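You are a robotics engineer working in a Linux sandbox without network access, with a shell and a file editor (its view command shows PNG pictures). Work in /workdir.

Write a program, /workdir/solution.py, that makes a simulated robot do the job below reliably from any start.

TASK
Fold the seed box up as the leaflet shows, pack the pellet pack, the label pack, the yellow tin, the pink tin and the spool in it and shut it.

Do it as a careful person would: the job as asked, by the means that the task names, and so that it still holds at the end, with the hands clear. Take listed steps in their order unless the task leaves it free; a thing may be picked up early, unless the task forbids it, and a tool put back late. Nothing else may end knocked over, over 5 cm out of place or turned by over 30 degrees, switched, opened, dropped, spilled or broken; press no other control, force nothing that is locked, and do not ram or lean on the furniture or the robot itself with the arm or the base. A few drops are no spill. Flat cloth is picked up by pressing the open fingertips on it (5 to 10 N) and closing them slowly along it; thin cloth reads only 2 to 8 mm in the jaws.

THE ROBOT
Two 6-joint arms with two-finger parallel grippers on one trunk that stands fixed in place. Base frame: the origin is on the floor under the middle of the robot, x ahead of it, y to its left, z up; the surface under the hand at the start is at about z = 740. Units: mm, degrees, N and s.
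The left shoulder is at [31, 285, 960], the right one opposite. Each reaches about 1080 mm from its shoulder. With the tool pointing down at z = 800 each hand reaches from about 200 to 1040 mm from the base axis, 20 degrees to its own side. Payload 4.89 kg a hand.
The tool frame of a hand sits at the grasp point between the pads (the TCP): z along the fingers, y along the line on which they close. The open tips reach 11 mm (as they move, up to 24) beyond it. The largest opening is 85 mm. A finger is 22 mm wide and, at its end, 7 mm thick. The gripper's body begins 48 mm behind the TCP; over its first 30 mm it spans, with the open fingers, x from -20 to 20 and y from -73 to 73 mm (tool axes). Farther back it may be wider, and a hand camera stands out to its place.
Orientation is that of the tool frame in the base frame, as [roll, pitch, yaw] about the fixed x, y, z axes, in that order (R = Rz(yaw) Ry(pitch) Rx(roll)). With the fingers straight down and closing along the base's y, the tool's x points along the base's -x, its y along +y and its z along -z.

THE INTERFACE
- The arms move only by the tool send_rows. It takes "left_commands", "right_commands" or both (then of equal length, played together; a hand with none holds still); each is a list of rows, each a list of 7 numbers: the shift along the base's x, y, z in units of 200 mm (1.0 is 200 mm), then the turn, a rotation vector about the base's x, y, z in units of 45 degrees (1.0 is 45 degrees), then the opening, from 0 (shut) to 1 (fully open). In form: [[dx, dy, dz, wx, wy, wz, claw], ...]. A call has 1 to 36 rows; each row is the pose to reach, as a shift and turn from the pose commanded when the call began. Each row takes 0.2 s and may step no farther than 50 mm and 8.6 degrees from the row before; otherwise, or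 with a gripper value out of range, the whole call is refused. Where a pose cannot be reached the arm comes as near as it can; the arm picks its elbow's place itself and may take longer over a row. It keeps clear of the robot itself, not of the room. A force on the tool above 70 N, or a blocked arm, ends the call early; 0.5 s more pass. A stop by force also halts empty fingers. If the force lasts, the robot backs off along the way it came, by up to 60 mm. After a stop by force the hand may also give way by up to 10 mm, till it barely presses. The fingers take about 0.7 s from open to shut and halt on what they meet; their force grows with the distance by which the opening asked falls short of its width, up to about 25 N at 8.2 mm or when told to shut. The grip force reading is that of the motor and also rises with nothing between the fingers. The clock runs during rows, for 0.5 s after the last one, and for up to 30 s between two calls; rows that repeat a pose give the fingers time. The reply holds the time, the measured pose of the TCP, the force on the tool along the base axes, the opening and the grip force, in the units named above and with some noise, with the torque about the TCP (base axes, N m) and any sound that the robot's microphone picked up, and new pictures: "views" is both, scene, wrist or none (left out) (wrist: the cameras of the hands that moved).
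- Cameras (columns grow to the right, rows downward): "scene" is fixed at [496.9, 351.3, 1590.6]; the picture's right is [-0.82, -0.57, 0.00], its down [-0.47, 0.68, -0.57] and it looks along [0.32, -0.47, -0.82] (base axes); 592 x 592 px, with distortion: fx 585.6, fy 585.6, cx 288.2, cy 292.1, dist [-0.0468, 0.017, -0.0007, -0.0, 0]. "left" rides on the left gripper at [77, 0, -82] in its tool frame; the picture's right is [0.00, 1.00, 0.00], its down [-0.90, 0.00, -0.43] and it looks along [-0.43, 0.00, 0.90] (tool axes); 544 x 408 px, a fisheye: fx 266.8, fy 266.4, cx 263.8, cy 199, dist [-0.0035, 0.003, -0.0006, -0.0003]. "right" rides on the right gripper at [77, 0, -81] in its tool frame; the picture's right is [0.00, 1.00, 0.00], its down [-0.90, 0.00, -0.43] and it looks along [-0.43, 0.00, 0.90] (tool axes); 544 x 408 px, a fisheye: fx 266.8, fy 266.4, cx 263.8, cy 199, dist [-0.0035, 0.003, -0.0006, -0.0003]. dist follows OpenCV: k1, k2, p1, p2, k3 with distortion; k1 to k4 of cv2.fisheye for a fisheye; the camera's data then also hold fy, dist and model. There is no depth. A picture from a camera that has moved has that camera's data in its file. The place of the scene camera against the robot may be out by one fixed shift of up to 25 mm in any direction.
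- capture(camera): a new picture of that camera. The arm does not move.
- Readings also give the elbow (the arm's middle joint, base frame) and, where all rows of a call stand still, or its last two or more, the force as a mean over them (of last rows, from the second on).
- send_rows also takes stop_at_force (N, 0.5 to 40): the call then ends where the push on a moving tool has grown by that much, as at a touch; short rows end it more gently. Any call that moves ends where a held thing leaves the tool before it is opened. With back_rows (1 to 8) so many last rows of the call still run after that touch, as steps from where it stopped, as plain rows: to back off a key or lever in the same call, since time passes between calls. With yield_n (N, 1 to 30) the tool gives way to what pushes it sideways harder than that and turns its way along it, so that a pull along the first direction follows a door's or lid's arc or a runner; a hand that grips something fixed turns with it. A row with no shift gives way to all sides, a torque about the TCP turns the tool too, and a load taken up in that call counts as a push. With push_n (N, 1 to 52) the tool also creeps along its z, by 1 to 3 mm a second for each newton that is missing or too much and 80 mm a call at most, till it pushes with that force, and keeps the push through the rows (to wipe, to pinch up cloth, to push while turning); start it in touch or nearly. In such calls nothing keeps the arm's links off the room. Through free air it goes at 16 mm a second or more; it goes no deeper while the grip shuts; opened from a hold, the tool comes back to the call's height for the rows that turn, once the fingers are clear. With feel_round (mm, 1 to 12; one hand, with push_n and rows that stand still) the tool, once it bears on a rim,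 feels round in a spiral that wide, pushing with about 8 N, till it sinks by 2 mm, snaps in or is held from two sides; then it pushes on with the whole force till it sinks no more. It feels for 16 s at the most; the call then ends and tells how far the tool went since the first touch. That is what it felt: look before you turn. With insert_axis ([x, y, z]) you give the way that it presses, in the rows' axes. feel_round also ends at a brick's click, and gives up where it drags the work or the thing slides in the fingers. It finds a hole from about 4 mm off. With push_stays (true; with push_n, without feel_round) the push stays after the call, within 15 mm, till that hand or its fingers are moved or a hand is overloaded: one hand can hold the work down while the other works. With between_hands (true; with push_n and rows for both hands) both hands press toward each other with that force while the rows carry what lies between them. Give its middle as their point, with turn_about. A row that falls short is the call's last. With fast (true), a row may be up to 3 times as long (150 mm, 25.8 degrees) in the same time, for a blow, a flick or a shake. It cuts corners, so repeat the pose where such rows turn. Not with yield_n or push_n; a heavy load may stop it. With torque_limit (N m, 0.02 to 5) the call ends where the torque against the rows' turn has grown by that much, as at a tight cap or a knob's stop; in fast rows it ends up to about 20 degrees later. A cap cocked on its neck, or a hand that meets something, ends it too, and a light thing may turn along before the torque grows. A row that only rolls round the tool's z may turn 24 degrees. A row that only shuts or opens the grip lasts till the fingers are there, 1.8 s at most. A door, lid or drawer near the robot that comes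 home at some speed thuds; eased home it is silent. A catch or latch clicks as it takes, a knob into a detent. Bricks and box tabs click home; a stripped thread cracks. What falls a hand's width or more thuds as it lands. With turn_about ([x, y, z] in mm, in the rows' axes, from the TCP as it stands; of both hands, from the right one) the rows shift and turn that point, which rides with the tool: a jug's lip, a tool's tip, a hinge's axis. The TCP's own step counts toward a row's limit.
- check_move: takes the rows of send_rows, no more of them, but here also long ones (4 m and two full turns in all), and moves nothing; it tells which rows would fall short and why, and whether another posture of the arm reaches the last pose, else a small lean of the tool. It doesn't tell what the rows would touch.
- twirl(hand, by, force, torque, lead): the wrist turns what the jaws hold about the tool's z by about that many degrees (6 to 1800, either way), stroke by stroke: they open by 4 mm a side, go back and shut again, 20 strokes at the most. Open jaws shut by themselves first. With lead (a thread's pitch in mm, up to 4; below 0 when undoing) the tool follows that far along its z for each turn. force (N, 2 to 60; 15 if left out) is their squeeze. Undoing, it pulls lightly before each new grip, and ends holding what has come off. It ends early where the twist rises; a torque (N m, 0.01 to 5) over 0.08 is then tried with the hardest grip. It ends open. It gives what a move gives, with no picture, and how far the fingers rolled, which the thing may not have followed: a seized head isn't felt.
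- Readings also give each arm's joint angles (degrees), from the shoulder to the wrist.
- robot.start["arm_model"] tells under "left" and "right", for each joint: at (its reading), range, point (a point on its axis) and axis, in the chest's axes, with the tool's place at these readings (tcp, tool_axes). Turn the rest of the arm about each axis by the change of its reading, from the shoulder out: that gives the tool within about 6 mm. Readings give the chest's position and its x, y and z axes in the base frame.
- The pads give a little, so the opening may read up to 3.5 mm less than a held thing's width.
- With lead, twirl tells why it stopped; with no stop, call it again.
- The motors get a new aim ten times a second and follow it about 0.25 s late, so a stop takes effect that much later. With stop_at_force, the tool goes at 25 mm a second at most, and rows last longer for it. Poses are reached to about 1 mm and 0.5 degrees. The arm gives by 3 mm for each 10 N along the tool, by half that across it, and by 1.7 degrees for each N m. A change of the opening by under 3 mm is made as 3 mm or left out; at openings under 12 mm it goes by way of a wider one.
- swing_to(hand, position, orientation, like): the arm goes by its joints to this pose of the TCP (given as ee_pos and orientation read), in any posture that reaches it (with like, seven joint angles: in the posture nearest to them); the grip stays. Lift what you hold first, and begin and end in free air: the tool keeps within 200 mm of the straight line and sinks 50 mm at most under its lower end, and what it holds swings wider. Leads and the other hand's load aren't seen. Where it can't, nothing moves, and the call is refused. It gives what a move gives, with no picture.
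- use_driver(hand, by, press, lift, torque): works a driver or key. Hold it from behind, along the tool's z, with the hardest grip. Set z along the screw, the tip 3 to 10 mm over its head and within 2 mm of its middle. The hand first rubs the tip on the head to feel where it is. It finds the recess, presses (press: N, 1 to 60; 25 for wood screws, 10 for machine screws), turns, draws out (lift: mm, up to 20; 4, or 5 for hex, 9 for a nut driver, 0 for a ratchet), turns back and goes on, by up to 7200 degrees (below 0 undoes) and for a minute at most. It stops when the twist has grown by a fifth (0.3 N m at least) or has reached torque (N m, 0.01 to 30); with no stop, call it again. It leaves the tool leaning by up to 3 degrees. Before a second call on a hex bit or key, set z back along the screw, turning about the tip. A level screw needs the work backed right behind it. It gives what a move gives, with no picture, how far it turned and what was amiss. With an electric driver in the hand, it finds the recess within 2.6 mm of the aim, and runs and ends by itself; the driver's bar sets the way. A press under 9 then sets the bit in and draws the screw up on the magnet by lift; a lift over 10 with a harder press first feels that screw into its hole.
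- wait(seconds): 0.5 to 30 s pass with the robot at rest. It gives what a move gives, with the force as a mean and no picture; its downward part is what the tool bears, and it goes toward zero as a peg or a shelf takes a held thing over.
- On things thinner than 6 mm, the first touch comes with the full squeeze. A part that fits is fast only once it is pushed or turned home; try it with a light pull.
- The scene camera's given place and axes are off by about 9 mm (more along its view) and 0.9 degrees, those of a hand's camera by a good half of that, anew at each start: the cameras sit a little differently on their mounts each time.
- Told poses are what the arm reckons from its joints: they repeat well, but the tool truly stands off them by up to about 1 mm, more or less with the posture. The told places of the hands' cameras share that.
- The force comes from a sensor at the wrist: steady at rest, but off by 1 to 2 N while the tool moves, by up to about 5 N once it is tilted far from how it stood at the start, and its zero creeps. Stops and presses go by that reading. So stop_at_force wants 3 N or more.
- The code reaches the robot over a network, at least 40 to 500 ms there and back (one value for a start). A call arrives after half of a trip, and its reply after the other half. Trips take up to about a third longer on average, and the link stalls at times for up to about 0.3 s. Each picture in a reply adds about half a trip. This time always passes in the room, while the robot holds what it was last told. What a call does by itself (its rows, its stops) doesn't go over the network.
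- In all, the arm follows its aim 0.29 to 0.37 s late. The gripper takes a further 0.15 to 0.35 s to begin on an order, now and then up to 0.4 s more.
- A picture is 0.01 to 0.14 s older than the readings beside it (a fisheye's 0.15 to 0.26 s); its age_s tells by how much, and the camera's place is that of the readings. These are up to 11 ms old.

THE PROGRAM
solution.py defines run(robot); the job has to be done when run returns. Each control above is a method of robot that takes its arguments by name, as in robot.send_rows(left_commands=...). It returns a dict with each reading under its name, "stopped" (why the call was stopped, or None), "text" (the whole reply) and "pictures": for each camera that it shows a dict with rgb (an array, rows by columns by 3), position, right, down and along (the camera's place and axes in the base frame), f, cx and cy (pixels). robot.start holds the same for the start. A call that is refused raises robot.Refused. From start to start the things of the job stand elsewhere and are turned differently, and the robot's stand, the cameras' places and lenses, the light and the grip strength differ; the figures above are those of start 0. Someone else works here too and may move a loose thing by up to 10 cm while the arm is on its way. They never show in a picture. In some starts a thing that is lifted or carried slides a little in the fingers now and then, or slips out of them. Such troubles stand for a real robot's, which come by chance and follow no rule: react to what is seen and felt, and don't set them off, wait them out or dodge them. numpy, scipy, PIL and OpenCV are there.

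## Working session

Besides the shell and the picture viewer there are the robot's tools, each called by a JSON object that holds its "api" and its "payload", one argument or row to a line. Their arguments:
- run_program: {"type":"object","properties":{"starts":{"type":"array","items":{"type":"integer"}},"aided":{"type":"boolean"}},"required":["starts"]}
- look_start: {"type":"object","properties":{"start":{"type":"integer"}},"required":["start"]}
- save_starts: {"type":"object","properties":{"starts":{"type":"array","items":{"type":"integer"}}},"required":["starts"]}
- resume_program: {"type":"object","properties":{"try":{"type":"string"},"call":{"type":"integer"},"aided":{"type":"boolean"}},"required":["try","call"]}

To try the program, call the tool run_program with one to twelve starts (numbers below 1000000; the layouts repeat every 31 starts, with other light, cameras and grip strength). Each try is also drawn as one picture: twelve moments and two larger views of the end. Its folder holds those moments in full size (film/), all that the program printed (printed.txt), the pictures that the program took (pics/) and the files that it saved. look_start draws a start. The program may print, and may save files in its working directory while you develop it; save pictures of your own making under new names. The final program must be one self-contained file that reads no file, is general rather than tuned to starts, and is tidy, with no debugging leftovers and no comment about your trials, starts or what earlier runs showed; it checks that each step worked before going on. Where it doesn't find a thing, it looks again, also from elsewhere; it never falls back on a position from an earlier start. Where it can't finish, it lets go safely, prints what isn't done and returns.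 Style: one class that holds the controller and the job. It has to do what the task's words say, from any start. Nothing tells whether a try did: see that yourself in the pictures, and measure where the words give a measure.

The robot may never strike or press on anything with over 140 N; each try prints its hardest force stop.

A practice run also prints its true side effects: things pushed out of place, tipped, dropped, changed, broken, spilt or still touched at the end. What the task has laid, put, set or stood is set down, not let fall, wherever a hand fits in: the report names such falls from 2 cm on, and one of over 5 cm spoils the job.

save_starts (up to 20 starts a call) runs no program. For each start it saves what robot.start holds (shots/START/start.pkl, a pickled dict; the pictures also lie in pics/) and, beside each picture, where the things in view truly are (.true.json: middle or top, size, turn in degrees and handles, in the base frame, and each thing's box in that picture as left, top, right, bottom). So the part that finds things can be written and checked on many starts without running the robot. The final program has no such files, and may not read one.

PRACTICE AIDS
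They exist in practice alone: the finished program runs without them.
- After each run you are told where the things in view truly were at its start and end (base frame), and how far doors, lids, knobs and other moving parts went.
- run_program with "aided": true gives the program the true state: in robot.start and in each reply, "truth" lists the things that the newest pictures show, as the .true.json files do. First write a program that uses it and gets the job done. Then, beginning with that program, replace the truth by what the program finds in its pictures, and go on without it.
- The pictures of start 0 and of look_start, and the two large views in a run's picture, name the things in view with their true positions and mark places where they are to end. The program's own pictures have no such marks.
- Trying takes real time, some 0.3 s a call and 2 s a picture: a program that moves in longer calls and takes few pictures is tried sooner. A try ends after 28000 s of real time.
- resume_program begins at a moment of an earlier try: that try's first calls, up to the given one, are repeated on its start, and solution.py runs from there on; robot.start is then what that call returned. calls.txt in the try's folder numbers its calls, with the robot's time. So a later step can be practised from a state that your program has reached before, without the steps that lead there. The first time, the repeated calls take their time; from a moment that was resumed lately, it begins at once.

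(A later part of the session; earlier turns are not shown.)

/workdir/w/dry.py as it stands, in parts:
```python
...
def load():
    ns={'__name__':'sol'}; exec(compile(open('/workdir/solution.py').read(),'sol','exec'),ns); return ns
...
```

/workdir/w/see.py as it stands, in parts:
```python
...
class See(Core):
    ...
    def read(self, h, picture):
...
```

{"api": "resume_program", "payload": {
  "try": "059_start92",
  "call": 50,
  "aided": true
}}

```text
start 92: the program ran to its end; ended at 928 s after 300 calls; force stops 0; side effects: none; picture: runs/064_start92/film.png
truly, at the start (base frame, mm): seed box middle [812.0, -103.0, 741.0], turned -166.0 degrees; pellet pack middle [933.0, 203.0, 752.0], turned 102.0 degrees; seed box inside top [813.0, -105.0, 743.0], turned -166.0 degrees; label pack middle [717.0, 365.0, 750.0], turned 103.0 degrees; yellow tin middle [844.0, 268.0, 751.0], turned 46.0 degrees; pink tin middle [1039.0, 223.0, 751.0], turned -128.0 degrees; spool middle [727.0, 157.0, 753.0], turned -93.0 degrees; seed box right side middle [689.0, -134.0, 741.0], turned to 0.0 degrees (shut 90.0, open 0.0); seed box right front ear middle [662.0, -25.0, 741.0], turned to -0.0 degrees (shut 90.0, open 0.0); seed box inner wall middle [771.0, 61.0, 741.0], turned to -0.0 degrees (shut 90.0, open 0.0); seed box right back ear middle [716.0, -242.0, 741.0], turned to 0.0 degrees (shut 90.0, open 0.0); seed box wall top middle [778.0, 34.0, 741.0], turned to -0.0 degrees (shut 90.0, open 0.0); seed box front wall middle [785.0, 6.0, 741.0], turned to -0.0 degrees (shut 90.0, open 0.0); seed box right lid wing middle [752.0, -347.0, 741.0], turned to 0.0 degrees (shut 90.0, open 0.0)
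truly, at the end (base frame, mm): seed box middle [756.0, -141.0, 741.0], turned -179.0 degrees; seed box wall top middle [755.0, -58.0, 793.0], turned to 85.7 degrees (shut 90.0, open 0.0); seed box front wall middle [754.0, -55.0, 767.0], turned to 89.5 degrees (shut 90.0, open 0.0); seed box lid flap middle [755.0, -66.0, 776.0], turned to 88.5 degrees (shut 90.0, open 0.0); seed box right front ear middle [682.0, -59.0, 767.0], turned to 89.6 degrees (shut 90.0, open 0.0); seed box inner wall middle [755.0, -62.0, 768.0], turned to 93.5 degrees (shut 90.0, open 0.0); seed box back wall middle [757.0, -229.0, 767.0], turned to 87.4 degrees (shut 90.0, open 0.0); seed box lid middle [756.0, -149.0, 795.0], turned to 90.9 degrees (shut 90.0, open 0.0); seed box right lid wing middle [660.0, -146.0, 775.0], turned to 91.9 degrees (shut 90.0, open 0.0); seed box right side middle [654.0, -143.0, 767.0], turned to 89.8 degrees (shut 90.0, open 0.0); seed box left lid wing middle [852.0, -143.0, 775.0], turned to 93.0 degrees (shut 90.0, open 0.0); seed box left side middle [858.0, -140.0, 767.0], turned to 89.3 degrees (shut 90.0, open 0.0)
truly, parts that move: seed box right side turns from 90 (shut) to 0 (open) degrees: 0 at the start, 0 to 92 on the way, 89.8 at the end; seed box right front ear turns from 90 (shut) to 0 (open) degrees: -0 at the start, -21.2 to 162.7 on the way, 89.6 at the end; seed box inner wall turns from 90 (shut) to 0 (open) degrees: -0 at the start, -0 to 110.2 on the way, 93.5 at the end; seed box right back ear turns from 90 (shut) to 0 (open) degrees: 0 at the start, -21.1 to 166.9 on the way, 89.4 at the end; seed box wall top turns from 90 (shut) to 0 (open) degrees: -0 at the start, -0 to 98 on the way, 85.7 at the end; seed box front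 wall turns from 90 (shut) to 0 (open) degrees: -0 at the start, -0 to 90.7 on the way, 89.5 at the end; seed box right lid wing turns from 90 (shut) to 0 (open) degrees: 0 at the start, 0 to 158.4 on the way, 91.9 at the end; seed box left side turns from 90 (shut) to 0 (open) degrees: 0 at the start, 0 to 148.7 on the way, 89.3 at the end
state loaded
```

```bash
cd /workdir/w; grep -E " edge t| arc t|angle|wall up|FAILED|===|slipped" log/064_733.txt | sed 's/| L [^|]*|/|/' | cut -c1-150
```

```text
#55 edge t=129 | R [-162.9  -24.8    0.3] e[-6.3  1.3  4.3] F[-19.7   0.    3.6] g0.0
#56 arc t=134 | R [-133.4  -24.8   37.7] e[-0.4  0.2 -0.2] F[0.4 0.  0.3] g0.0
#60 edge t=141 | R [-162.7  -24.6    1. ] e[-7.2  0.4  3.8] F[-22.6  -0.8   2.5] g0.0
#61 arc t=146 | R [-134.2  -24.7   39. ] e[-1.6  0.2  1.4] F[-5.6  0.7  2. ] g0.0
#72 angle t=176 side 85.8
=== fold_ears after call 72 t=175.7 edge=641.0844986210088
=== fold_front after call 111 t=290.8 edge=641.0844986210088
=== fold_back after call 153 t=403.9 edge=641.0844986210088
#178 wall up t=464 | R [102.3  59.2 184.8] e[ 0.2 -0.1 -0.1] F[-0.7  1.  -0.1] g0.0
=== fold_lid_edges after call 184 t=477.1 edge=641.0844986210088
#199 angle t=528 wing 90.5
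#206 edge t=544 | R [-149.7  202.1    0.4] e[-7.5  0.3  4.7] F[-20.8  -1.2   3.8] g0.0
#207 arc t=549 | R [-129.2  202.1   36.7] e[-5.1  0.1  7.4] F[-12.1   0.3  10.8] g0.0
#218 angle t=579 wing 93.6
#224 edge t=591 | R [-10.8 355.2   0.4] e[-0.8  7.7  2.8] F[-0.  19.6  5. ] g0.0
#225 arc t=596 | R [-10.9 334.1  37. ] e[-0.8  5.4  6.5] F[ 2.7 13.  13.4] g0.0
#236 angle t=623 flap 68.0
#249 wall up t=662 | R [ 88.4  56.9 194.8] e[0.4 0.2 0.1] F[-1.6  0.4 -3.7] g0.0
=== pack after call 255 t=676.9 edge=641.0844986210088
=== shut after call 322 t=822.4 edge=641.0844986210088
=== end after call 349 t=928.0
```

```bash
cd /workdir/w; cat > /tmp/j.py <<'E'
import re,glob,numpy as np,pickle
names=['pellet pack','label pack','yellow tin','pink tin','spool','seed box']
for f in sorted(glob.glob('log/05[139]_*.txt')):
    tag=f[4:11]; t=open(f).read(); last={}; out=[]
    steps=[(int(m[2]),m[1]) for m in re.finditer(r'=== (\w+) after call (\d+)',t)]
    for p in sorted(glob.glob(f'log/{tag}_*.pkl')):
        n=int(p[-7:-4]); d=pickle.load(open(p,'rb'))
        for k in names:
            if k in d['seen']:
                c=np.array(d['seen'][k]['centre'][:2])
                if k in last and np.linalg.norm(c-last[k][0])>12:
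                    st=[s for a,s in steps if a<n][-1]
                    inbox=k!='seed box' and c[1]<-70 and st in('pack','shut')
                    if not inbox and not (k=='seed box' and st in('shut',)): out.append(f'{k[:3]}@{last[k][1]}-{n}:{st[:9]}{(c-last[k][0]).astype(int)}')
                last[k]=(c,n)
    print(tag,' '.join(out).replace('  ',' '))
E
python /tmp/j.py | cut -c1-260
```

```text
051_140 see@13-22:place_bla[-67 -4] see@22-31:place_bla[-21 -6] see@168-178:fold_lid_[-6 90] pel@249-255:pack[-48 126] lab@266-272:pack[-39  8]
051_244 pel@17-28:place_bla[-40 81] see@28-37:place_bla[-105  41] see@37-46:place_bla[-19 -6] see@177-187:fold_lid_[-6 91] lab@274-280:pack[-17 105] lab@280-286:pack[-15 50]
051_310 pel@17-28:place_bla[ -9 101] see@28-37:place_bla[-80 49] see@160-170:fold_lid_[-6 94] lab@252-258:pack[-107  44]
051_352 see@13-22:place_bla[-74 -53]
051_534 see@13-22:place_bla[ -88 -175] see@22-31:place_bla[-46 -7] see@31-40:place_bla[-22 31] see@40-49:place_bla[-20 55] see@49-58:place_bla[48 24] see@58-67:place_bla[11 21] see@67-76:place_bla[-7 61] see@206-216:fold_lid_[-4 92]
051_793 yel@17-28:place_bla[ 85 270] see@28-37:place_bla[-157 -29]
053_078 see@13-22:place_bla[-63 13] see@22-31:place_bla[-75 17] see@31-40:place_bla[-16 -5] see@171-181:fold_lid_[-5 91]
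053_102 spo@17-28:place_bla[ 1 92] see@28-37:place_bla[-127  24]
053_244 pel@17-28:place_bla[-48 74] see@28-37:place_bla[-105  42] see@37-46:place_bla[-19 -7] see@182-192:fold_lid_[-4 91] lab@290-296:pack[-52 43] pin@320-322:pack[ 55 -34]
053_290 yel@17-28:place_bla[ 75 137] see@28-37:place_bla[-63 59] see@168-178:fold_lid_[-4 89]
053_352 see@13-22:place_bla[-74 -53] see@152-162:fold_lid_[-5 91] pel@239-245:pack[-23 18] pel@247-253:pack[-12  5]
053_457 see@13-22:place_bla[-131  77] see@152-162:fold_lid_[-2 90] lab@253-259:pack[-62 28] spo@281-287:pack[-48 15]
053_493 see@13-22:place_bla[-105 -33] see@143-153:fold_lid_[-6 94] pel@225-231:pack[-27  7] yel@253-259:pack[-86 -26]
053_649 see@13-22:place_bla[-106  70] see@144-154:fold_lid_[-6 95] lab@231-235:pack[-56 12] pel@248-254:pack[-114  47]
053_793 yel@17-28:place_bla[ 85 271] see@28-37:place_bla[-158 -29] see@173-183:fold_lid_[-4 93] pel@270-276:pack[-96 39] spo@309-317:pack[ 28 -125]
053_890 pel@17-28:place_bla[106 267] see@28-37:place_bla[-137 -92] see@165-175:fold_lid_[-2 91] pin@276-284:pack[-245 -136] spo@304-310:pack[-68 15]
059_102 see@13-22:place_bla[-135 -101] see@154-164:fold_back[-4 91] lab@262-269:pack[-92 -26]
059_293 see@13-22:place_bla[-105  70] see@154-164:fold_back[-4 92] spo@250-259:pack[-137 226] pel@259-265:pack[-160 -50]
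059_330 see@13-22:place_bla[-178 -88] see@157-167:fold_back[-4 88] yel@265-274:pack[13 80] lab@274-280:pack[-27  4] lab@280-288:pack[-133 -165]
059_408 pel@17-28:place_bla[-55 57] see@28-37:place_bla[-107  41] see@37-46:place_bla[-17 -4] see@180-190:fold_back[-6 90] yel@288-295:pack[-23 30] pin@297-306:pack[-108  50] lab@306-312:pack[-67  1] pin@334-342:pack[ -8 -14]
059_642 see@13-22:place_bla[ -96 -261] see@22-31:place_bla[-14 16] see@154-164:fold_back[-3 93]
059_733 see@13-22:place_bla[ -92 -137] see@167-177:fold_back[-3 92]
059_784 yel@17-28:place_bla[ 76 279] see@28-37:place_bla[-161 -27] see@166-176:fold_back[-3 94] pel@265-271:pack[-29 205]
059_804 see@13-22:place_bla[ -85 -163] see@155-165:fold_back[-5 92]
059_987 see@13-22:place_bla[-177 -88] see@154-164:fold_back[-5 91] pin@275-286:pack[-52 24]
059_998 see@13-22:place_bla[-131  77] see@155-165:fold_back[-5 90] yel@265-274:pack[-155  19] lab@274-280:pack[-60 26] spo@313-319:pack[-49 15]
```

```bash
cd /workdir/w; for f in $(grep -l slipped log/0[456]*.txt); do echo "-- $f"; grep -B4 -A0 "slipped" $f | grep -E "gripped|>>|slipped" | sed -E 's/e\[[^]]*\]//; s/\(left hand\).*tool;//; s/the commanded.*//; s/ +/ /g' | cut -c1-110; done
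```

```text
-- log/046_27.txt
#275 gripped t=684 | L [-106.7 -178.5 5.4] F[-0.1 -0.3 0.6] g49.6
#276 >> stopped in row 7 the comman
#276 slipped t=686 | L [ -2.7 -150.7 76.8] F[-0.6 -0.3 -0.4] g44.8
-- log/047_27.txt
#273 gripped t=680 | L [-107.2 -179.4 6.1] F[0.2 0.2 0.6] g49.6
#274 >> stopped in row 7 the comman
#274 slipped t=682 | L [ -2.8 -150.8 76. ] F[ 0.2 -0.5 -1.1] g42.9
-- log/053_244.txt
#310 gripped t=792 | L [-155.4 -190.9 5. ] F[-0.1 0. -0. ] g49.3
#311 >> stopped in row 5 the comman
#311 slipped t=793 | L [ -78.2 -177.3 43.5] F[-0.2 -0.5 0.1] g44.0
-- log/053_793.txt
#312 gripped t=804 | L [ 24.6 -281.6 6.5] F[ 1. -0.5 -0.1] g44.0
#313 >> stopped in row 7 the comman
#313 slipped t=806 | L [ -2. -150.1 77.2] F[ 0.9 0.6 -1. ] g36.8
-- log/053_890.txt
#279 gripped t=684 | L [-275.9 -312.7 5.6] F[ 1. -0.2 1.2] g49.1
#280 >> stopped in row 11 the comma
#280 slipped t=688 | L [ -2.6 -150.7 76.7] F[ 0.5 -0.6 0.1] g44.7
-- log/059_330.txt
#283 gripped t=809 | L [-254.1 -423.6 7.6] F[ 0.5 0.3 -0.1] g29.1
#284 >> stopped in row 14 the comma
#284 slipped t=813 | L [ -89.4 -220.4 44.7] F[ 0.1 -0.8 0.7] g24.0
-- log/059_408.txt
#337 gripped t=801 | L [ -54.9 -244.6 5.7] F[-0.3 -0.1 0.3] g49.2
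#338 >> stopped in row 5 the comman
#338 slipped t=803 | L [ -22. -193.7 43.4] F[-0.4 -0.1 0.4] g43.9
```

```bash
cd /workdir/w; ls; wc -l core.py see.py job.py dbg.py t.py; cat mk.sh; cat t.py; cat core.py
```

```text
core.py
core_053.py
core_055.py
core_old.py
dbg.py
dbg_old.py
dry.py
ed.py
job.py
job_053.py
job_055.py
job_old.py
lg.sh
log
mk.sh
off.py
run_id.py
see.py
see_053.py
see_055.py
st
stats.py
sum.sh
t.py
t1.py
t2.py
tt.py
  185 core.py
  364 see.py
  685 job.py
   83 dbg.py
    2 t.py
 1319 total
#!/bin/bash
cd /workdir/w; n=$(ls ../runs | tail -1 | cut -c1-3); printf "RUN='%03d'\n" $((10#$n+1)) > run_id.py; cat core.py see.py job.py run_id.py dbg.py "$@" > ../solution.py; cat run_id.py
def run(robot):
    Dbg(robot).steps()
import re
import numpy as np
from collections import namedtuple
from scipy.spatial.transform import Rotation

Pose = namedtuple('Pose', 'p R g')      # TCP, tool axes, opening in mm
HANDS = ('left', 'right')
ARM_FOOT = {'left': np.array([60., 420., 0.]), 'right': np.array([60., -420., 0.])}
X, Y, Z = np.eye(3)
CARD = 3.0
MIDDLE = 73 * Y                         # of the flat blank, in the box's axes
WRIST, REACH = 266, 865                 # fingertips to wrist; the wrist's greatest distance from the arm's foot
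JUT = 72                                # from the table's edge to the middle of the tray while it is folded
FOLD_AT, PACK_AT = -230, -140           # the tray's y while its walls are folded, and after that
LID_SLOPE = 36                          # to which the back wall springs back from upright
DRAG_TILT = {'left': 25, 'right': 10}
OVERSHOOT = 1.12                        # the blank lags behind the fingertips that drag it
DRAG_POINTS = [np.array([k * x, y, 0.]) for x, y in ((0, -168), (60, -168), (0, -112), (60, -112), (127, -50), (127, 50), (70, 0),
                                                    (60, 112), (118, 235), (60, 220), (0, 220), (60, 270), (0, 270)) for k in (-1, 1)]
TILT, GRIP_HEIGHT = 20, 9               # the lean of the hand and the height of its tips as it picks a thing up
Panel = namedtuple('Panel', 'name out hinge length lift_at fold_at overfold least')
NEAR_SIDE = Panel('side', X, 101.5, 51.2, 45, 45, 158, 85)
FAR_SIDE = Panel('side', -X, 101.5, 51.2, -25, 25, 160, 85)
NEAR_WING = Panel('wing', X, 97, 43, 275, 275, 165, 89)
FAR_WING = Panel('wing', -X, 97, 43, 202, 275, 165, 89)
FLAP = Panel('flap', Y, 301, 42, -10, -10, 122, 58)
EARS = {(1, 1): 170, (-1, 1): 170, (-1, -1): 162, (1, -1): 165}
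LEFT_HAND_EAR = 1, -1


class Failed(Exception):
    pass


class Slipped(Exception):
    pass


def sin(a): return np.sin(np.radians(a))
def cos(a): return np.cos(np.radians(a))
def azimuth(v): return np.degrees(np.arctan2(v[1], v[0]))
def wrap(a): return (a + 180) % 360 - 180
def unit(v): return np.asarray(v, float) / np.linalg.norm(v)
def turn(v): return Rotation.from_rotvec(np.asarray(v, float), degrees=True).as_matrix()
def turn_of(R): return Rotation.from_matrix(R).as_rotvec(degrees=True)


def frame(z, x):
    z = unit(z)
    x = unit(np.asarray(x, float) - z * (z @ x))
    return np.c_[x, np.cross(z, x), z]


def overreach(g):
    return np.interp(g, [0, 20, 30, 40, 50, 60, 70, 78, 85], [24.1, 24, 23.4, 22.4, 21, 19, 16.3, 13.6, 10.9])


def tip_of(q): return q.p + q.R[:, 2] * overreach(q.g)
def shifted(q, d): return q._replace(p=q.p + np.asarray(d, float))


class Core:
    def __init__(self, robot):
        self.robot, self.reply = robot, robot.start
        self.aim = {h: self.measured(h) for h in HANDS}
        self.zero = {h: np.zeros(3) for h in HANDS}
        self.origin, self.axes = np.array([700, -230, 740.]), turn(180 * Z)
        self.headroom, self.held, self.clicks = 130, None, 0

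    def measured(self, h):
        r = self.reply
        R = Rotation.from_euler('xyz', r[h + '_orientation'], degrees=True).as_matrix()
        return Pose(np.array(r[h + '_ee_pos'], float), R, float(np.clip(r[h + '_gripper_width'], 0, 85)))

    def raw_force(self, h):
        return np.array(self.reply.get(h + '_mean force') or self.reply[h + '_ft_force'], float)

    def tare(self, h): self.zero[h] = self.raw_force(h)
    def force(self, h): return self.axes.T @ (self.raw_force(h) - self.zero[h])
    def world(self, p): return self.origin + self.axes @ np.asarray(p, float)
    def local(self, p): return self.axes.T @ (np.asarray(p, float) - self.origin)
    def tip(self, h): return self.local(tip_of(self.measured(h)))

    def pose(self, tip, z=-Z, x=X, g=0):
        R = self.axes @ frame(z, x)
        return Pose(self.world(tip) - R[:, 2] * overreach(g), R, g)

    def square_pose(self, h, tip, z=-Z, x=X):
        """A pose in the axes that the box would have if it lay square to the table's edge, kept within reach."""
        axes = turn(180 * Z)
        R = axes @ frame(z, x)
        q = Pose(self.world(MIDDLE) + axes @ (tip - MIDDLE) - R[:, 2] * overreach(0), R, 0)
        arm = (tip_of(q) - WRIST * R[:, 2] - ARM_FOOT[h]) * [1, 1, 0]
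        return shifted(q, -unit(arm) * max(0, np.linalg.norm(arm) - REACH))

    def rows_between(self, h, a, b, step, swing):
        def split(q):
            axis = np.cross(-Z, q.R[:, 2])
            n = np.linalg.norm(axis)
            lean = axis / (n + 1e-9) * np.degrees(np.arctan2(n, -q.R[2, 2]))
            home = 180 + azimuth(q.p - ARM_FOOT[h])
            return np.r_[lean, home + wrap(azimuth(turn(-lean) @ q.R[:, 0]) - home)]
        w = turn_of(b.R @ a.R.T)
        if np.linalg.norm(w) < 60:
            angle, at = np.linalg.norm(w), lambda t: turn(w * t) @ a.R
        else:
            u, v = split(a), split(b)
            angle = np.linalg.norm((v - u)[:3]) + abs((v - u)[3])
            def at(t):
                m = u + (v - u) * t
                return turn(m[:3]) @ frame(-Z, [cos(m[3]), sin(m[3]), 0])
        n = int(np.ceil(max(np.linalg.norm(b.p - a.p) / step, angle / swing, 1)))
        return [Pose(a.p + (b.p - a.p) * t, at(t), b.g) for t in np.arange(1, n + 1) / n]

    def move(self, step=42, swing=8, rest=0, views=None, left=(), right=(), **options):
        rows = {}
        for h, ways in (('left', left), ('right', right)):
            if len(ways):
                ends = [self.aim[h], *ways]
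                rows[h] = [q for a, b in zip(ends, ways) for q in self.rows_between(h, a, b, step, swing)]
        n = max(map(len, rows.values())) + rest
        for r in rows.values():
            r += [r[-1]] * (n - len(r))
        done = 0
        while done < n:
            args, end = dict(options), min(done + 36, n)
            for h, r in rows.items():
                a = self.aim[h]
                args[h + '_commands'] = [np.r_[(q.p - a.p) / 200, turn_of(q.R @ a.R.T) / 45, q.g / 85].tolist()
                                         for q in r[done:end]]
            if views and end == n:
                args['views'] = views
            self.reply = self.robot.send_rows(**args)
            self.sent(rows)
            self.clicks += self.reply['text'].count('click')
            stop = self.reply['stopped'] or ('out of reach' if 'short by' in self.reply['text'] else '')
            idle = {h: [self.aim[h]] for h in HANDS if h not in rows}
            for h, r in rows.items():
                self.aim[h] = r[end - 1]
            if stop:
                self.aim = {h: self.measured(h)._replace(g=self.aim[h].g) for h in HANDS}
            if 'left the tool' in stop:
                self.note('stop')
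                if self.held:
                    self.held = None
                    raise Slipped
                ways = {h: r[done + int(re.search(r'row (\d+)', stop)[1]) - 1:] for h, r in rows.items()}
                return self.move(step=step, swing=swing, views=views, **ways, **idle, **options)
            if stop:
                if 'stop_at_force' in options and stop != 'out of reach':
                    return True
                raise Failed('the arm was stopped: ' + stop)
            done = end
        return False

    def sent(self, rows): pass

    def go(self, h, *ways, **options): return self.move(**{h: ways}, **options)

    def nudge(self, h, d, **options):
        return self.go(h, shifted(self.aim[h], self.axes @ np.asarray(d, float)), **options)

    def press(self, h, want, tolerance=2.5, mask=(1, 1, 1)):
        for _ in range(5):
            miss = (np.asarray(want) - self.force(h)) * mask
            if np.linalg.norm(miss) < tolerance:
                return
            self.nudge(h, -miss * [.38, .38, .48], step=4, rest=2)

    def rise(self, h, height=None):
        now = self.measured(h)._replace(g=self.aim[h].g)
        self.go(h, shifted(now, 2 * Z), shifted(now, max(2, (height or self.headroom) - self.tip(h)[2]) * Z))

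    def route(self, h, q, height=None):
        """Way points to above the pose q that keep to the hand's own side of the box."""
        ends = [shifted(e, Z * max(0, (height or self.headroom) - self.local(tip_of(e))[2])) for e in (self.aim[h], q)]
        a, b = (self.local(tip_of(e)) for e in ends)
        if abs(a[0] - b[0]) < 60:
            return ends
        lane = max(a[1], b[1], 150) if h == 'right' else min(a[1], b[1], -170)
        return [ends[0], *(shifted(e, self.axes @ Y * (lane - p[1])) for e, p in zip(ends, (a, b))), ends[1]]

    def park(self, h):
        self.rise(h)
        self.go(h, self.square_pose(h, [40, -290 if h == 'left' else 320, self.headroom + 30], x=.1 * X - self.aim[h].R[:, 0]))
```

```bash
cd /workdir/w; cat see.py
```

```text
import cv2
from scipy.ndimage import map_coordinates

TABLE = 740.
CELL = 4
GRID = np.stack(np.meshgrid(np.arange(480, 1160, CELL), np.arange(-820, 660, CELL), 0, indexing='ij'), -1)[:, :, 0]
Sight = namedtuple('Sight', 'hand picture masks outlines')
Thing = namedtuple('Thing', 'colour length width height slot')
THINGS = {'pellet pack': Thing('green', 75, 40, 24, (44, -27)),
          'label pack': Thing('white', 85, 30, 20, (-42, -32)),
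          'yellow tin': Thing('yellow', 50, 50, 22, (-59, 24)),
          'pink tin': Thing('pink', 50, 50, 22, (0, 35)),
          'spool': Thing('brown', 44, 44, 26, (57, 28))}

# The half of the blank at x > 0: each panel's parent, the way that it lies from its crease, the crease, the corners.
HALF_BLANK = {
    'base': (None, -Y, -86.6, [(101.5, -86.6), (101.5, 86.6)]),
    'side': ('base', X, 101.5, [(101.5, -83.2), (152.7, -83.2), (152.7, 83.2), (101.5, 83.2)]),
    'front ear': ('side', -Y, 83.2, [(104, -83.2), (150.5, -83.2), (150.5, -122), (141, -141.5), (104, -141.5)]),
    'back ear': ('side', Y, 83.2, [(104, 83.2), (150.5, 83.2), (150.5, 122), (141, 141.5), (104, 141.5)]),
    'front': ('base', -Y, 86.6, [(101.5, -86.6), (101.5, -137.7)]),
    'rim': ('front', -Y, 137.7, [(98.5, -137.7), (98.5, -144.4)]),
    'liner': ('rim', -Y, 144.4, [(98.5, -144.4), (96.5, -193)]),
    'tab': ('liner', X, 0, [(37, -190), (37, -196), (73, -196), (73, -190)]),
    'back': (None, Y, 86.6, [(101.5, 86.6), (101.5, 137.6)]),
    'lid': ('back', Y, 137.6, [(97, 137.6), (97, 301)]),
    'wing': ('lid', X, 97, [(97, 143), (108, 147), (120, 157.5), (131, 172), (140, 190), (140, 279), (97, 293)]),
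    'flap': ('lid', Y, 301, [(92, 301), (81, 343)])}


def slab(corners, low, high):
    return np.array([(x, y, z) for x, y in corners for z in (low, high)])


def box_solids(folds):
    """The corners of the box's panels at these fold angles; a pair of angles is (near, far)."""
    halves = []
    for half, mirror in enumerate(([1, 1, 1], [-1, 1, 1])):
        frames, solids = {None: (np.eye(3), np.zeros(3))}, {}
        for name, (parent, out, crease, corners) in HALF_BLANK.items():
            R, p = frames[parent]
            angle = np.broadcast_to(folds.get(name, 0), 2)[half]
            if angle:
                bend, pivot = turn(np.cross(out, Z) * angle), out * crease + Z * CARD / 2
                R, p = R @ bend, p + R @ (pivot - bend @ pivot)
            frames[name] = R, p
            solids[name] = (slab(corners, 0, CARD) @ R.T + p) * mirror
        halves.append(solids)
    near, far = halves
    return [s for n in near for s in ([np.vstack([near[n], far[n]])] if len(near[n]) == 4 else [near[n], far[n]])]


def placed(solids, place):
    R = turn(Z * place[2])
    return [s @ R.T + [place[0], place[1], TABLE] for s in solids]


def outside(solids, eye, rays):
    """By what angle (radians) each ray passes outside of the convex solids; below 0 it hits one."""
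    nearest = np.full(len(rays), np.inf)
    for solid in solids:
        d = solid - eye
        hull = d[cv2.convexHull(np.float32(d[:, :2] / -d[:, 2:]), returnPoints=False)[:, 0]]
        normals = np.cross(hull, np.roll(hull, -1, 0))
        normals /= np.linalg.norm(normals, axis=1, keepdims=True) + 1e-9
        nearest = np.minimum(nearest, (rays @ normals.T).max(1))
    return nearest


def lens(picture, angle):
    return angle * np.polyval([*picture['dist'][::-1], 1], angle ** 2)


def pixel_rays(picture, pixels):
    flat = (pixels - [picture['cx'], picture['cy']]) / [picture['f'], picture['fy']]
    radius = np.linalg.norm(flat, axis=1, keepdims=True) + 1e-9
    angle = radius.copy()
    for _ in range(5):
        angle += radius - lens(picture, angle)
    return np.c_[flat / radius * np.sin(angle), np.cos(angle)]


def ray_pixels(picture, rays):
    radius = np.linalg.norm(rays[..., :2], axis=-1, keepdims=True) + 1e-9
    flat = rays[..., :2] / radius * lens(picture, np.arctan2(radius, rays[..., 2:]))
    return flat * [picture['f'], picture['fy']] + [picture['cx'], picture['cy']]


def tints(picture):
    """Warmth, greenness and lightness of each pixel, as logarithms."""
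    r, g, b = np.moveaxis(np.log(cv2.GaussianBlur(np.float32(picture['rgb']), (0, 0), .8) + 8), 2, 0)
    return np.dstack([r - b, g - (r + b) / 2, (r + g + b) / 3])


def table_tint(picture):
    lit = tints(picture).reshape(-1, 3)
    lit = lit[lit[:, 2] > np.log(70)]
    return np.median(lit[lit[:, 0] < np.percentile(lit[:, 0], 5) + .12], 0)


def colour_masks(tint):
    warm, green, light = np.moveaxis(tint, -1, 0)
    blue = warm < np.interp(light, [.1, .3], [.17, .1])
    grey = ~blue & (warm < .52) & (abs(green) < .06)
    return {'table': blue & (abs(green) < .08) & (light > -1),
            'floor': grey & (light > -1.1) & (light < -.1),
            'white': grey & (light > -.45),
            'brown': (warm > .55) & (green > -.06) & (green < .11) & (light > -1.15),
            'green': (green > .15) & (green > .6 * warm) & (light > -1.2),
            'yellow': (green > .11) & (green > .16 * warm) & (green < .5 * warm) & (light > -1.2),
            'pink': (green < -.13) & (light > -1)}


def outline(picture, tint, ground):
    """The rays, to a fraction of a pixel, along which the ground borders on something, and that thing's colour."""
    ground = cv2.GaussianBlur(np.float32(ground), (0, 0), 1.2)
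    contours = cv2.findContours(np.uint8(ground > .5), cv2.RETR_LIST, cv2.CHAIN_APPROX_NONE)[0]
    points = np.vstack([np.zeros((0, 2), int), *(c[:, 0] for c in contours)])
    normals = -np.dstack(np.gradient(ground)[::-1])[points[:, 1], points[:, 0]]
    normals /= np.linalg.norm(normals, axis=1, keepdims=True) + 1e-9
    steps = np.arange(-2, 4.6, .5)
    across = (points[:, None] + normals[:, None] * steps[:, None]).T[::-1]
    rgb = np.float32(picture['rgb'])
    profile = map_coordinates(rgb[..., 0] - rgb[..., 2], across, order=1, mode='nearest')
    low, high = profile[:2].mean(0), profile[-3:].mean(0)
    share = np.clip((profile - low) / np.maximum(high - low, 1), 0, 1)
    points = points + normals * (steps[-1] + .25 - .5 * share.sum(0))[:, None]
    beyond = [map_coordinates(t, across[:, -3], order=1, mode='nearest') for t in np.moveaxis(tint, 2, 0)]
    return pixel_rays(picture, points), colour_masks(np.stack(beyond, -1))


def viewpoint(sight, fix):
    """The camera's place and axes, with the correction of its mount."""
    axes = np.array([sight.picture[k] for k in ('right', 'down', 'along')], float).T
    return sight.picture['position'] + axes @ fix[:3], axes @ turn(fix[3:])


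def on_plane(eye, rays, z):
    return eye + rays * (z - eye[2]) / np.minimum(rays[:, 2:], -1e-3)


def gap(solids, points):
    """How far, seen from above, the points lie outside of the solids."""
    eye = np.array([800, 0, 1e5])
    return outside(solids, eye, (np.c_[points[:, :2], np.full(len(points), TABLE)] - eye) / eye[2]) * eye[2]


def thing_solids(thing, place):
    if thing.length == thing.width:
        corners = [(thing.width / 2 * cos(a), thing.width / 2 * sin(a)) for a in range(0, 360, 15)]
    else:
        corners = [(k * thing.length / 2, j * thing.width / 2) for k in (-1, 1) for j in (-1, 1)]
    return placed([slab(corners, 0, thing.height)], place)


def ring(inner, outer):
    """A kernel on the map's grid that averages between two radii."""
    steps = np.arange(-int(outer / CELL), int(outer / CELL) + 1) * CELL
    radius = np.hypot(steps[:, None], steps)
    kernel = np.float32((radius >= inner) & (radius <= outer))
    return kernel / kernel.sum()


def blur(image, kernel):
    return cv2.filter2D(image, -1, kernel, borderType=cv2.BORDER_CONSTANT)


def adjust(residuals, guess, spread, gates):
    """Robust least squares about a guess; residuals (pixels) beyond the shrinking gate do not count."""
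    guess, prior = np.array(guess, float), np.diag(1 / np.asarray(spread, float))
    x = guess.copy()
    for gate in gates:
        r = residuals(x)
        weight = np.clip(1 - (r / gate) ** 2, 0, None) / gate
        slopes = np.stack([residuals(x + e) - r for e in np.eye(len(x)) * .05], 1) / .05
        x -= np.linalg.lstsq(np.vstack([slopes * weight[:, None], prior]), np.r_[r * weight, prior @ (x - guess)])[0]
    return x, residuals(x)


class See(Core):
    def __init__(self, robot):
        super().__init__(robot)
        self.table_tint, self.mount = {}, {h: np.zeros(6) for h in HANDS}
        self.edge, self.bare, self.places, self.things = None, None, {}, dict(THINGS)
        self.folds = {name: np.zeros(2) for name in HALF_BLANK}

    def look(self, h):
        picture = self.robot.capture(camera=h)['pictures'][h]
        return self.read(h, picture)

    def read(self, h, picture):
        tint = tints(picture) - self.table_tint.setdefault(h, table_tint(picture))
        masks = {**colour_masks(tint), 'light': tint[..., 2]}
        rays, beyond = outline(picture, tint, masks['table'])
        sight = Sight(h, picture, masks, {'any': rays, 'card': rays[beyond['brown']], 'grey': rays[beyond['floor'] | beyond['white']]})
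        if self.edge:
            rays, beyond = outline(picture, tint, masks['floor'])
            eye, axes = viewpoint(sight, self.mount[h])
            off_table = on_plane(eye, rays @ axes.T, TABLE)[:, 0] < self.edge - 4
            sight.outlines['card'] = np.vstack([sight.outlines['card'], rays[beyond['brown'] & off_table]])
        return sight

    def map_of(self, sight, colour, height):
        """Where the sight shows this colour, on a level grid at that height over the table."""
        eye, axes = viewpoint(sight, self.mount[sight.hand])
        pixels = ray_pixels(sight.picture, (GRID + Z * (TABLE + height) - eye) @ axes)
        return cv2.remap(np.float32(sight.masks[colour]), np.float32(pixels), None, cv2.INTER_LINEAR)

    def misfit(self, sight, rays, solids, mount=None):
        """How many pixels each ray passes outside of the solids."""
        eye, axes = viewpoint(sight, self.mount[sight.hand] if mount is None else mount)
        return outside(solids, eye, rays @ axes.T) * sight.picture['f']

    def shadow_of(self, sight, solids, height):
        """Where, on the grid at that height, the sight is in line with the solids."""
        eye = viewpoint(sight, self.mount[sight.hand])[0]
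        rays = GRID.reshape(-1, 3) + Z * (TABLE + height) - eye
        return outside(solids, eye, rays).reshape(GRID.shape[:2]) < 4

    def rays_near(self, sight, colour, solids, within):
        rays = sight.outlines[colour]
        return rays[abs(self.misfit(sight, rays, solids)) < within]

    def find_box(self, sights, yaws=range(0, 360, 4)):
        """Set the box's place roughly, by sliding its ground plan over the map of the card."""
        card = np.clip(sum(self.map_of(s, 'brown', CARD) - self.map_of(s, 'table', CARD) for s in sights), -1, 1)
        best, solids = [], box_solids(self.folds)
        for yaw in yaws:
            shape = np.zeros((181, 181), np.float32)
            for solid in placed(solids, (0, 0, yaw)):
                cv2.fillConvexPoly(shape, cv2.convexHull(np.int32(np.round(solid[:, 1::-1] / CELL + 90))), 1)
            score = blur(card, shape / shape.sum())
            best.append((score.max(), *GRID.reshape(-1, 3)[score.argmax(), :2], yaw))
        score, *place = max(best)
        if score > .5:
            self.set_box(place)
        return score > .5

    def calibrate(self, sights):
        """Fit the flat blank and the mounts of both cameras to the outlines in all sights."""
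        flat, place = box_solids({}), self.box_place()
        rays = [self.rays_near(s, 'card', placed(flat, place), 25) for s in sights]

        def residuals(x):
            solids, mount = placed(flat, x[:3]), dict(zip(HANDS, x[3:].reshape(2, 6)))
            return np.concatenate([self.misfit(s, r, solids, mount[s.hand]) for s, r in zip(sights, rays)])
        x, r = adjust(residuals, np.r_[place, np.zeros(12)], [20, 20, 5] + 2 * ([4] * 3 + [.5] * 3), [25, 16, 10, 6, 4, 3, 2, 1.5, 1.5])
        self.mount = dict(zip(HANDS, x[3:].reshape(2, 6)))
        self.set_box(x[:3])
        self.note('calibrated', r)
        return np.mean(abs(r) < 1) > .6

    def find_edge(self, sights):
        found = []
        for sight in sights:
            eye, axes = viewpoint(sight, self.mount[sight.hand])
            points = on_plane(eye, sight.outlines['grey'] @ axes.T, TABLE)
            found += [x for x, y, _ in points if 450 < x < eye[0] and abs(y - eye[1]) < 350]
        found = np.array(found)
        self.edge = np.median(found[abs(found - np.median(found)) < 6])
        self.bare = np.max([self.map_of(sight, 'table', 0) for sight in sights], 0)

    def fit_thing(self, thing, sight, last_place):
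        """Places at which this shape fits a patch of its colour, each with the share of its outline that is borne out."""
        is_round = thing.length == thing.width
        reach = np.hypot(thing.length, 0 if is_round else thing.width) / 2
        colour, table = (self.map_of(sight, c, thing.height * .7) for c in (thing.colour, 'table'))
        if thing.colour == 'brown':
            colour[self.shadow_of(sight, self.box_now(), thing.height * .7)] = 0
        score = blur(colour, ring(0, reach * .8)) * blur(table - 2 * colour, ring(reach + 12, reach + 24))
        if score.max() < .05:
            return
        spot = GRID.reshape(-1, 3)[score.argmax(), :2]
        rays = self.rays_near(sight, 'any', thing_solids(thing, (*spot, 0)), 45)
        eye = viewpoint(sight, self.mount[sight.hand])[0]
        scale = sight.picture['f'] / np.linalg.norm(eye - [*spot, TABLE])
        girth = scale * (thing.width * np.pi if is_round else 2 * (thing.length + thing.width))
        guesses = [((*spot, yaw), 12) for yaw in range(0, 180, 180 if is_round else 30)]
        for guess, doubt in guesses + [(last_place, 5)] * (last_place is not None):
            x, r = adjust(lambda x: self.misfit(sight, rays, thing_solids(thing, x)), guess, (20, 20, 60),
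                          np.geomspace(doubt * scale, 3, 7))
            if colour[gap(thing_solids(thing, x), GRID.reshape(-1, 3)).reshape(colour.shape) < 0].mean() > .4:
                yield np.sum(abs(r) < 1.5) / girth, x

    def find_thing(self, name, sights):
        """Update the thing's place if one of the sights shows it on the table; a pack may also lie on its side."""
        flat = THINGS[name]
        shapes = {flat: 1}
        if flat.length > flat.width:
            shapes[flat._replace(width=flat.height, height=flat.width)] = .8
        fits = [(trust * support, place, thing) for thing, trust in shapes.items() for sight in sights
                for support, place in self.fit_thing(thing, sight, self.places.get(name))]
        support, place, thing = max(fits, key=lambda fit: fit[0], default=(0, None, None))
        self.note('thing', name, support, place, thing)
        if support > .45:
            self.places[name], self.things[name] = place, thing
        return support > .45

    def tray_contents(self, sight):
        """Where, in the box's axes, the things lie that the sight shows in the tray."""
        spots = (GRID - self.origin) @ self.axes
        inside, found = (abs(spots[..., 0]) < 88) & (abs(spots[..., 1]) < 70), {}
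        for name, thing in self.things.items():
            radius = thing.width / 2 - 2
            score = blur(self.map_of(sight, thing.colour, thing.height), ring(0, radius))
            if thing.colour == 'brown':
                light = self.map_of(sight, 'light', thing.height)
                score = (score > .9) * (blur(light, ring(10, radius)) - blur(light, ring(radius + 4, radius + 10)))
            score *= inside
            self.note('tray', name, score.max(), spots.reshape(-1, 3)[score.argmax(), :2])
            if score.max() > (.55 if thing.length > thing.width else .35):
                found[name] = spots[score > .8 * score.max(), :2].mean(0)
        return found

    def set_box(self, place):
        self.origin, self.axes = np.array([place[0], place[1], TABLE]), turn(Z * place[2])

    def box_place(self):
        return np.r_[self.origin[:2], azimuth(self.axes[:, 0])]

    def box_now(self):
        return placed(box_solids(self.folds), self.box_place())

    def fit_box(self, sight, reach=14):
        """Update the box's place and its raised panels; False where the outline does not agree with them."""
        free = [(n, halves) for n, (*_, corners) in HALF_BLANK.items()
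                for halves in ([[0], [1]] if len(corners) > 2 else [[0, 1]]) if self.folds[n][halves].any()]

        def folds_of(x):
            folds = {n: a.copy() for n, a in self.folds.items()}
            for (n, halves), angle in zip(free, x[3:]):
                folds[n][halves] = angle
            return folds
        solids_of = lambda x: placed(box_solids(folds_of(x)), x[:3])
        guess = np.r_[self.box_place(), [self.folds[n][halves[0]] for n, halves in free]]
        rays = self.rays_near(sight, 'card', solids_of(guess), reach + 20)
        x, r = adjust(lambda x: self.misfit(sight, rays, solids_of(x)), guess, [reach, reach, reach / 3] + [5] * len(free),
                      np.geomspace(reach, 1.5, 9))
        good, stray = np.sum(abs(r) < 1.2), np.sum(r > 3)
        self.note('fit', good, stray, x, free)
        if good < 200 or stray > good / 4:
            return False
        self.set_box(x[:3])
        self.folds = folds_of(x)
        return True

    def match_folds(self, sight, choices):
        """Take on the one of these sets of fold angles that best explains the outline, and refine it."""
        def score(choice):
            solids = placed(box_solids({**self.folds, **choice}), self.box_place())
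            return np.sum(1 / (1 + (self.misfit(sight, sight.outlines['card'], solids) / 2) ** 2))
        self.folds.update(max(choices, key=score))
        return self.fit_box(sight)

    def fold_angle(self, sight, name, halves):
        self.match_folds(sight, [{name: np.where(halves, a, self.folds[name])} for a in np.arange(0., 121, 2)])
        return self.folds[name][np.argmax(halves)]

    def lid_angle(self, sight):
        """The summed angle of back wall and lid: 180 when the box is shut."""
        backs = {a: np.interp(a, [36, 105, 170], [36, 50, 87]) for a in range(36, 181, 2)}
        self.match_folds(sight, [{'back': np.full(2, b), 'lid': np.full(2, a - b)} for a, b in backs.items()])
        return self.folds['back'][0] + self.folds['lid'][0]
```

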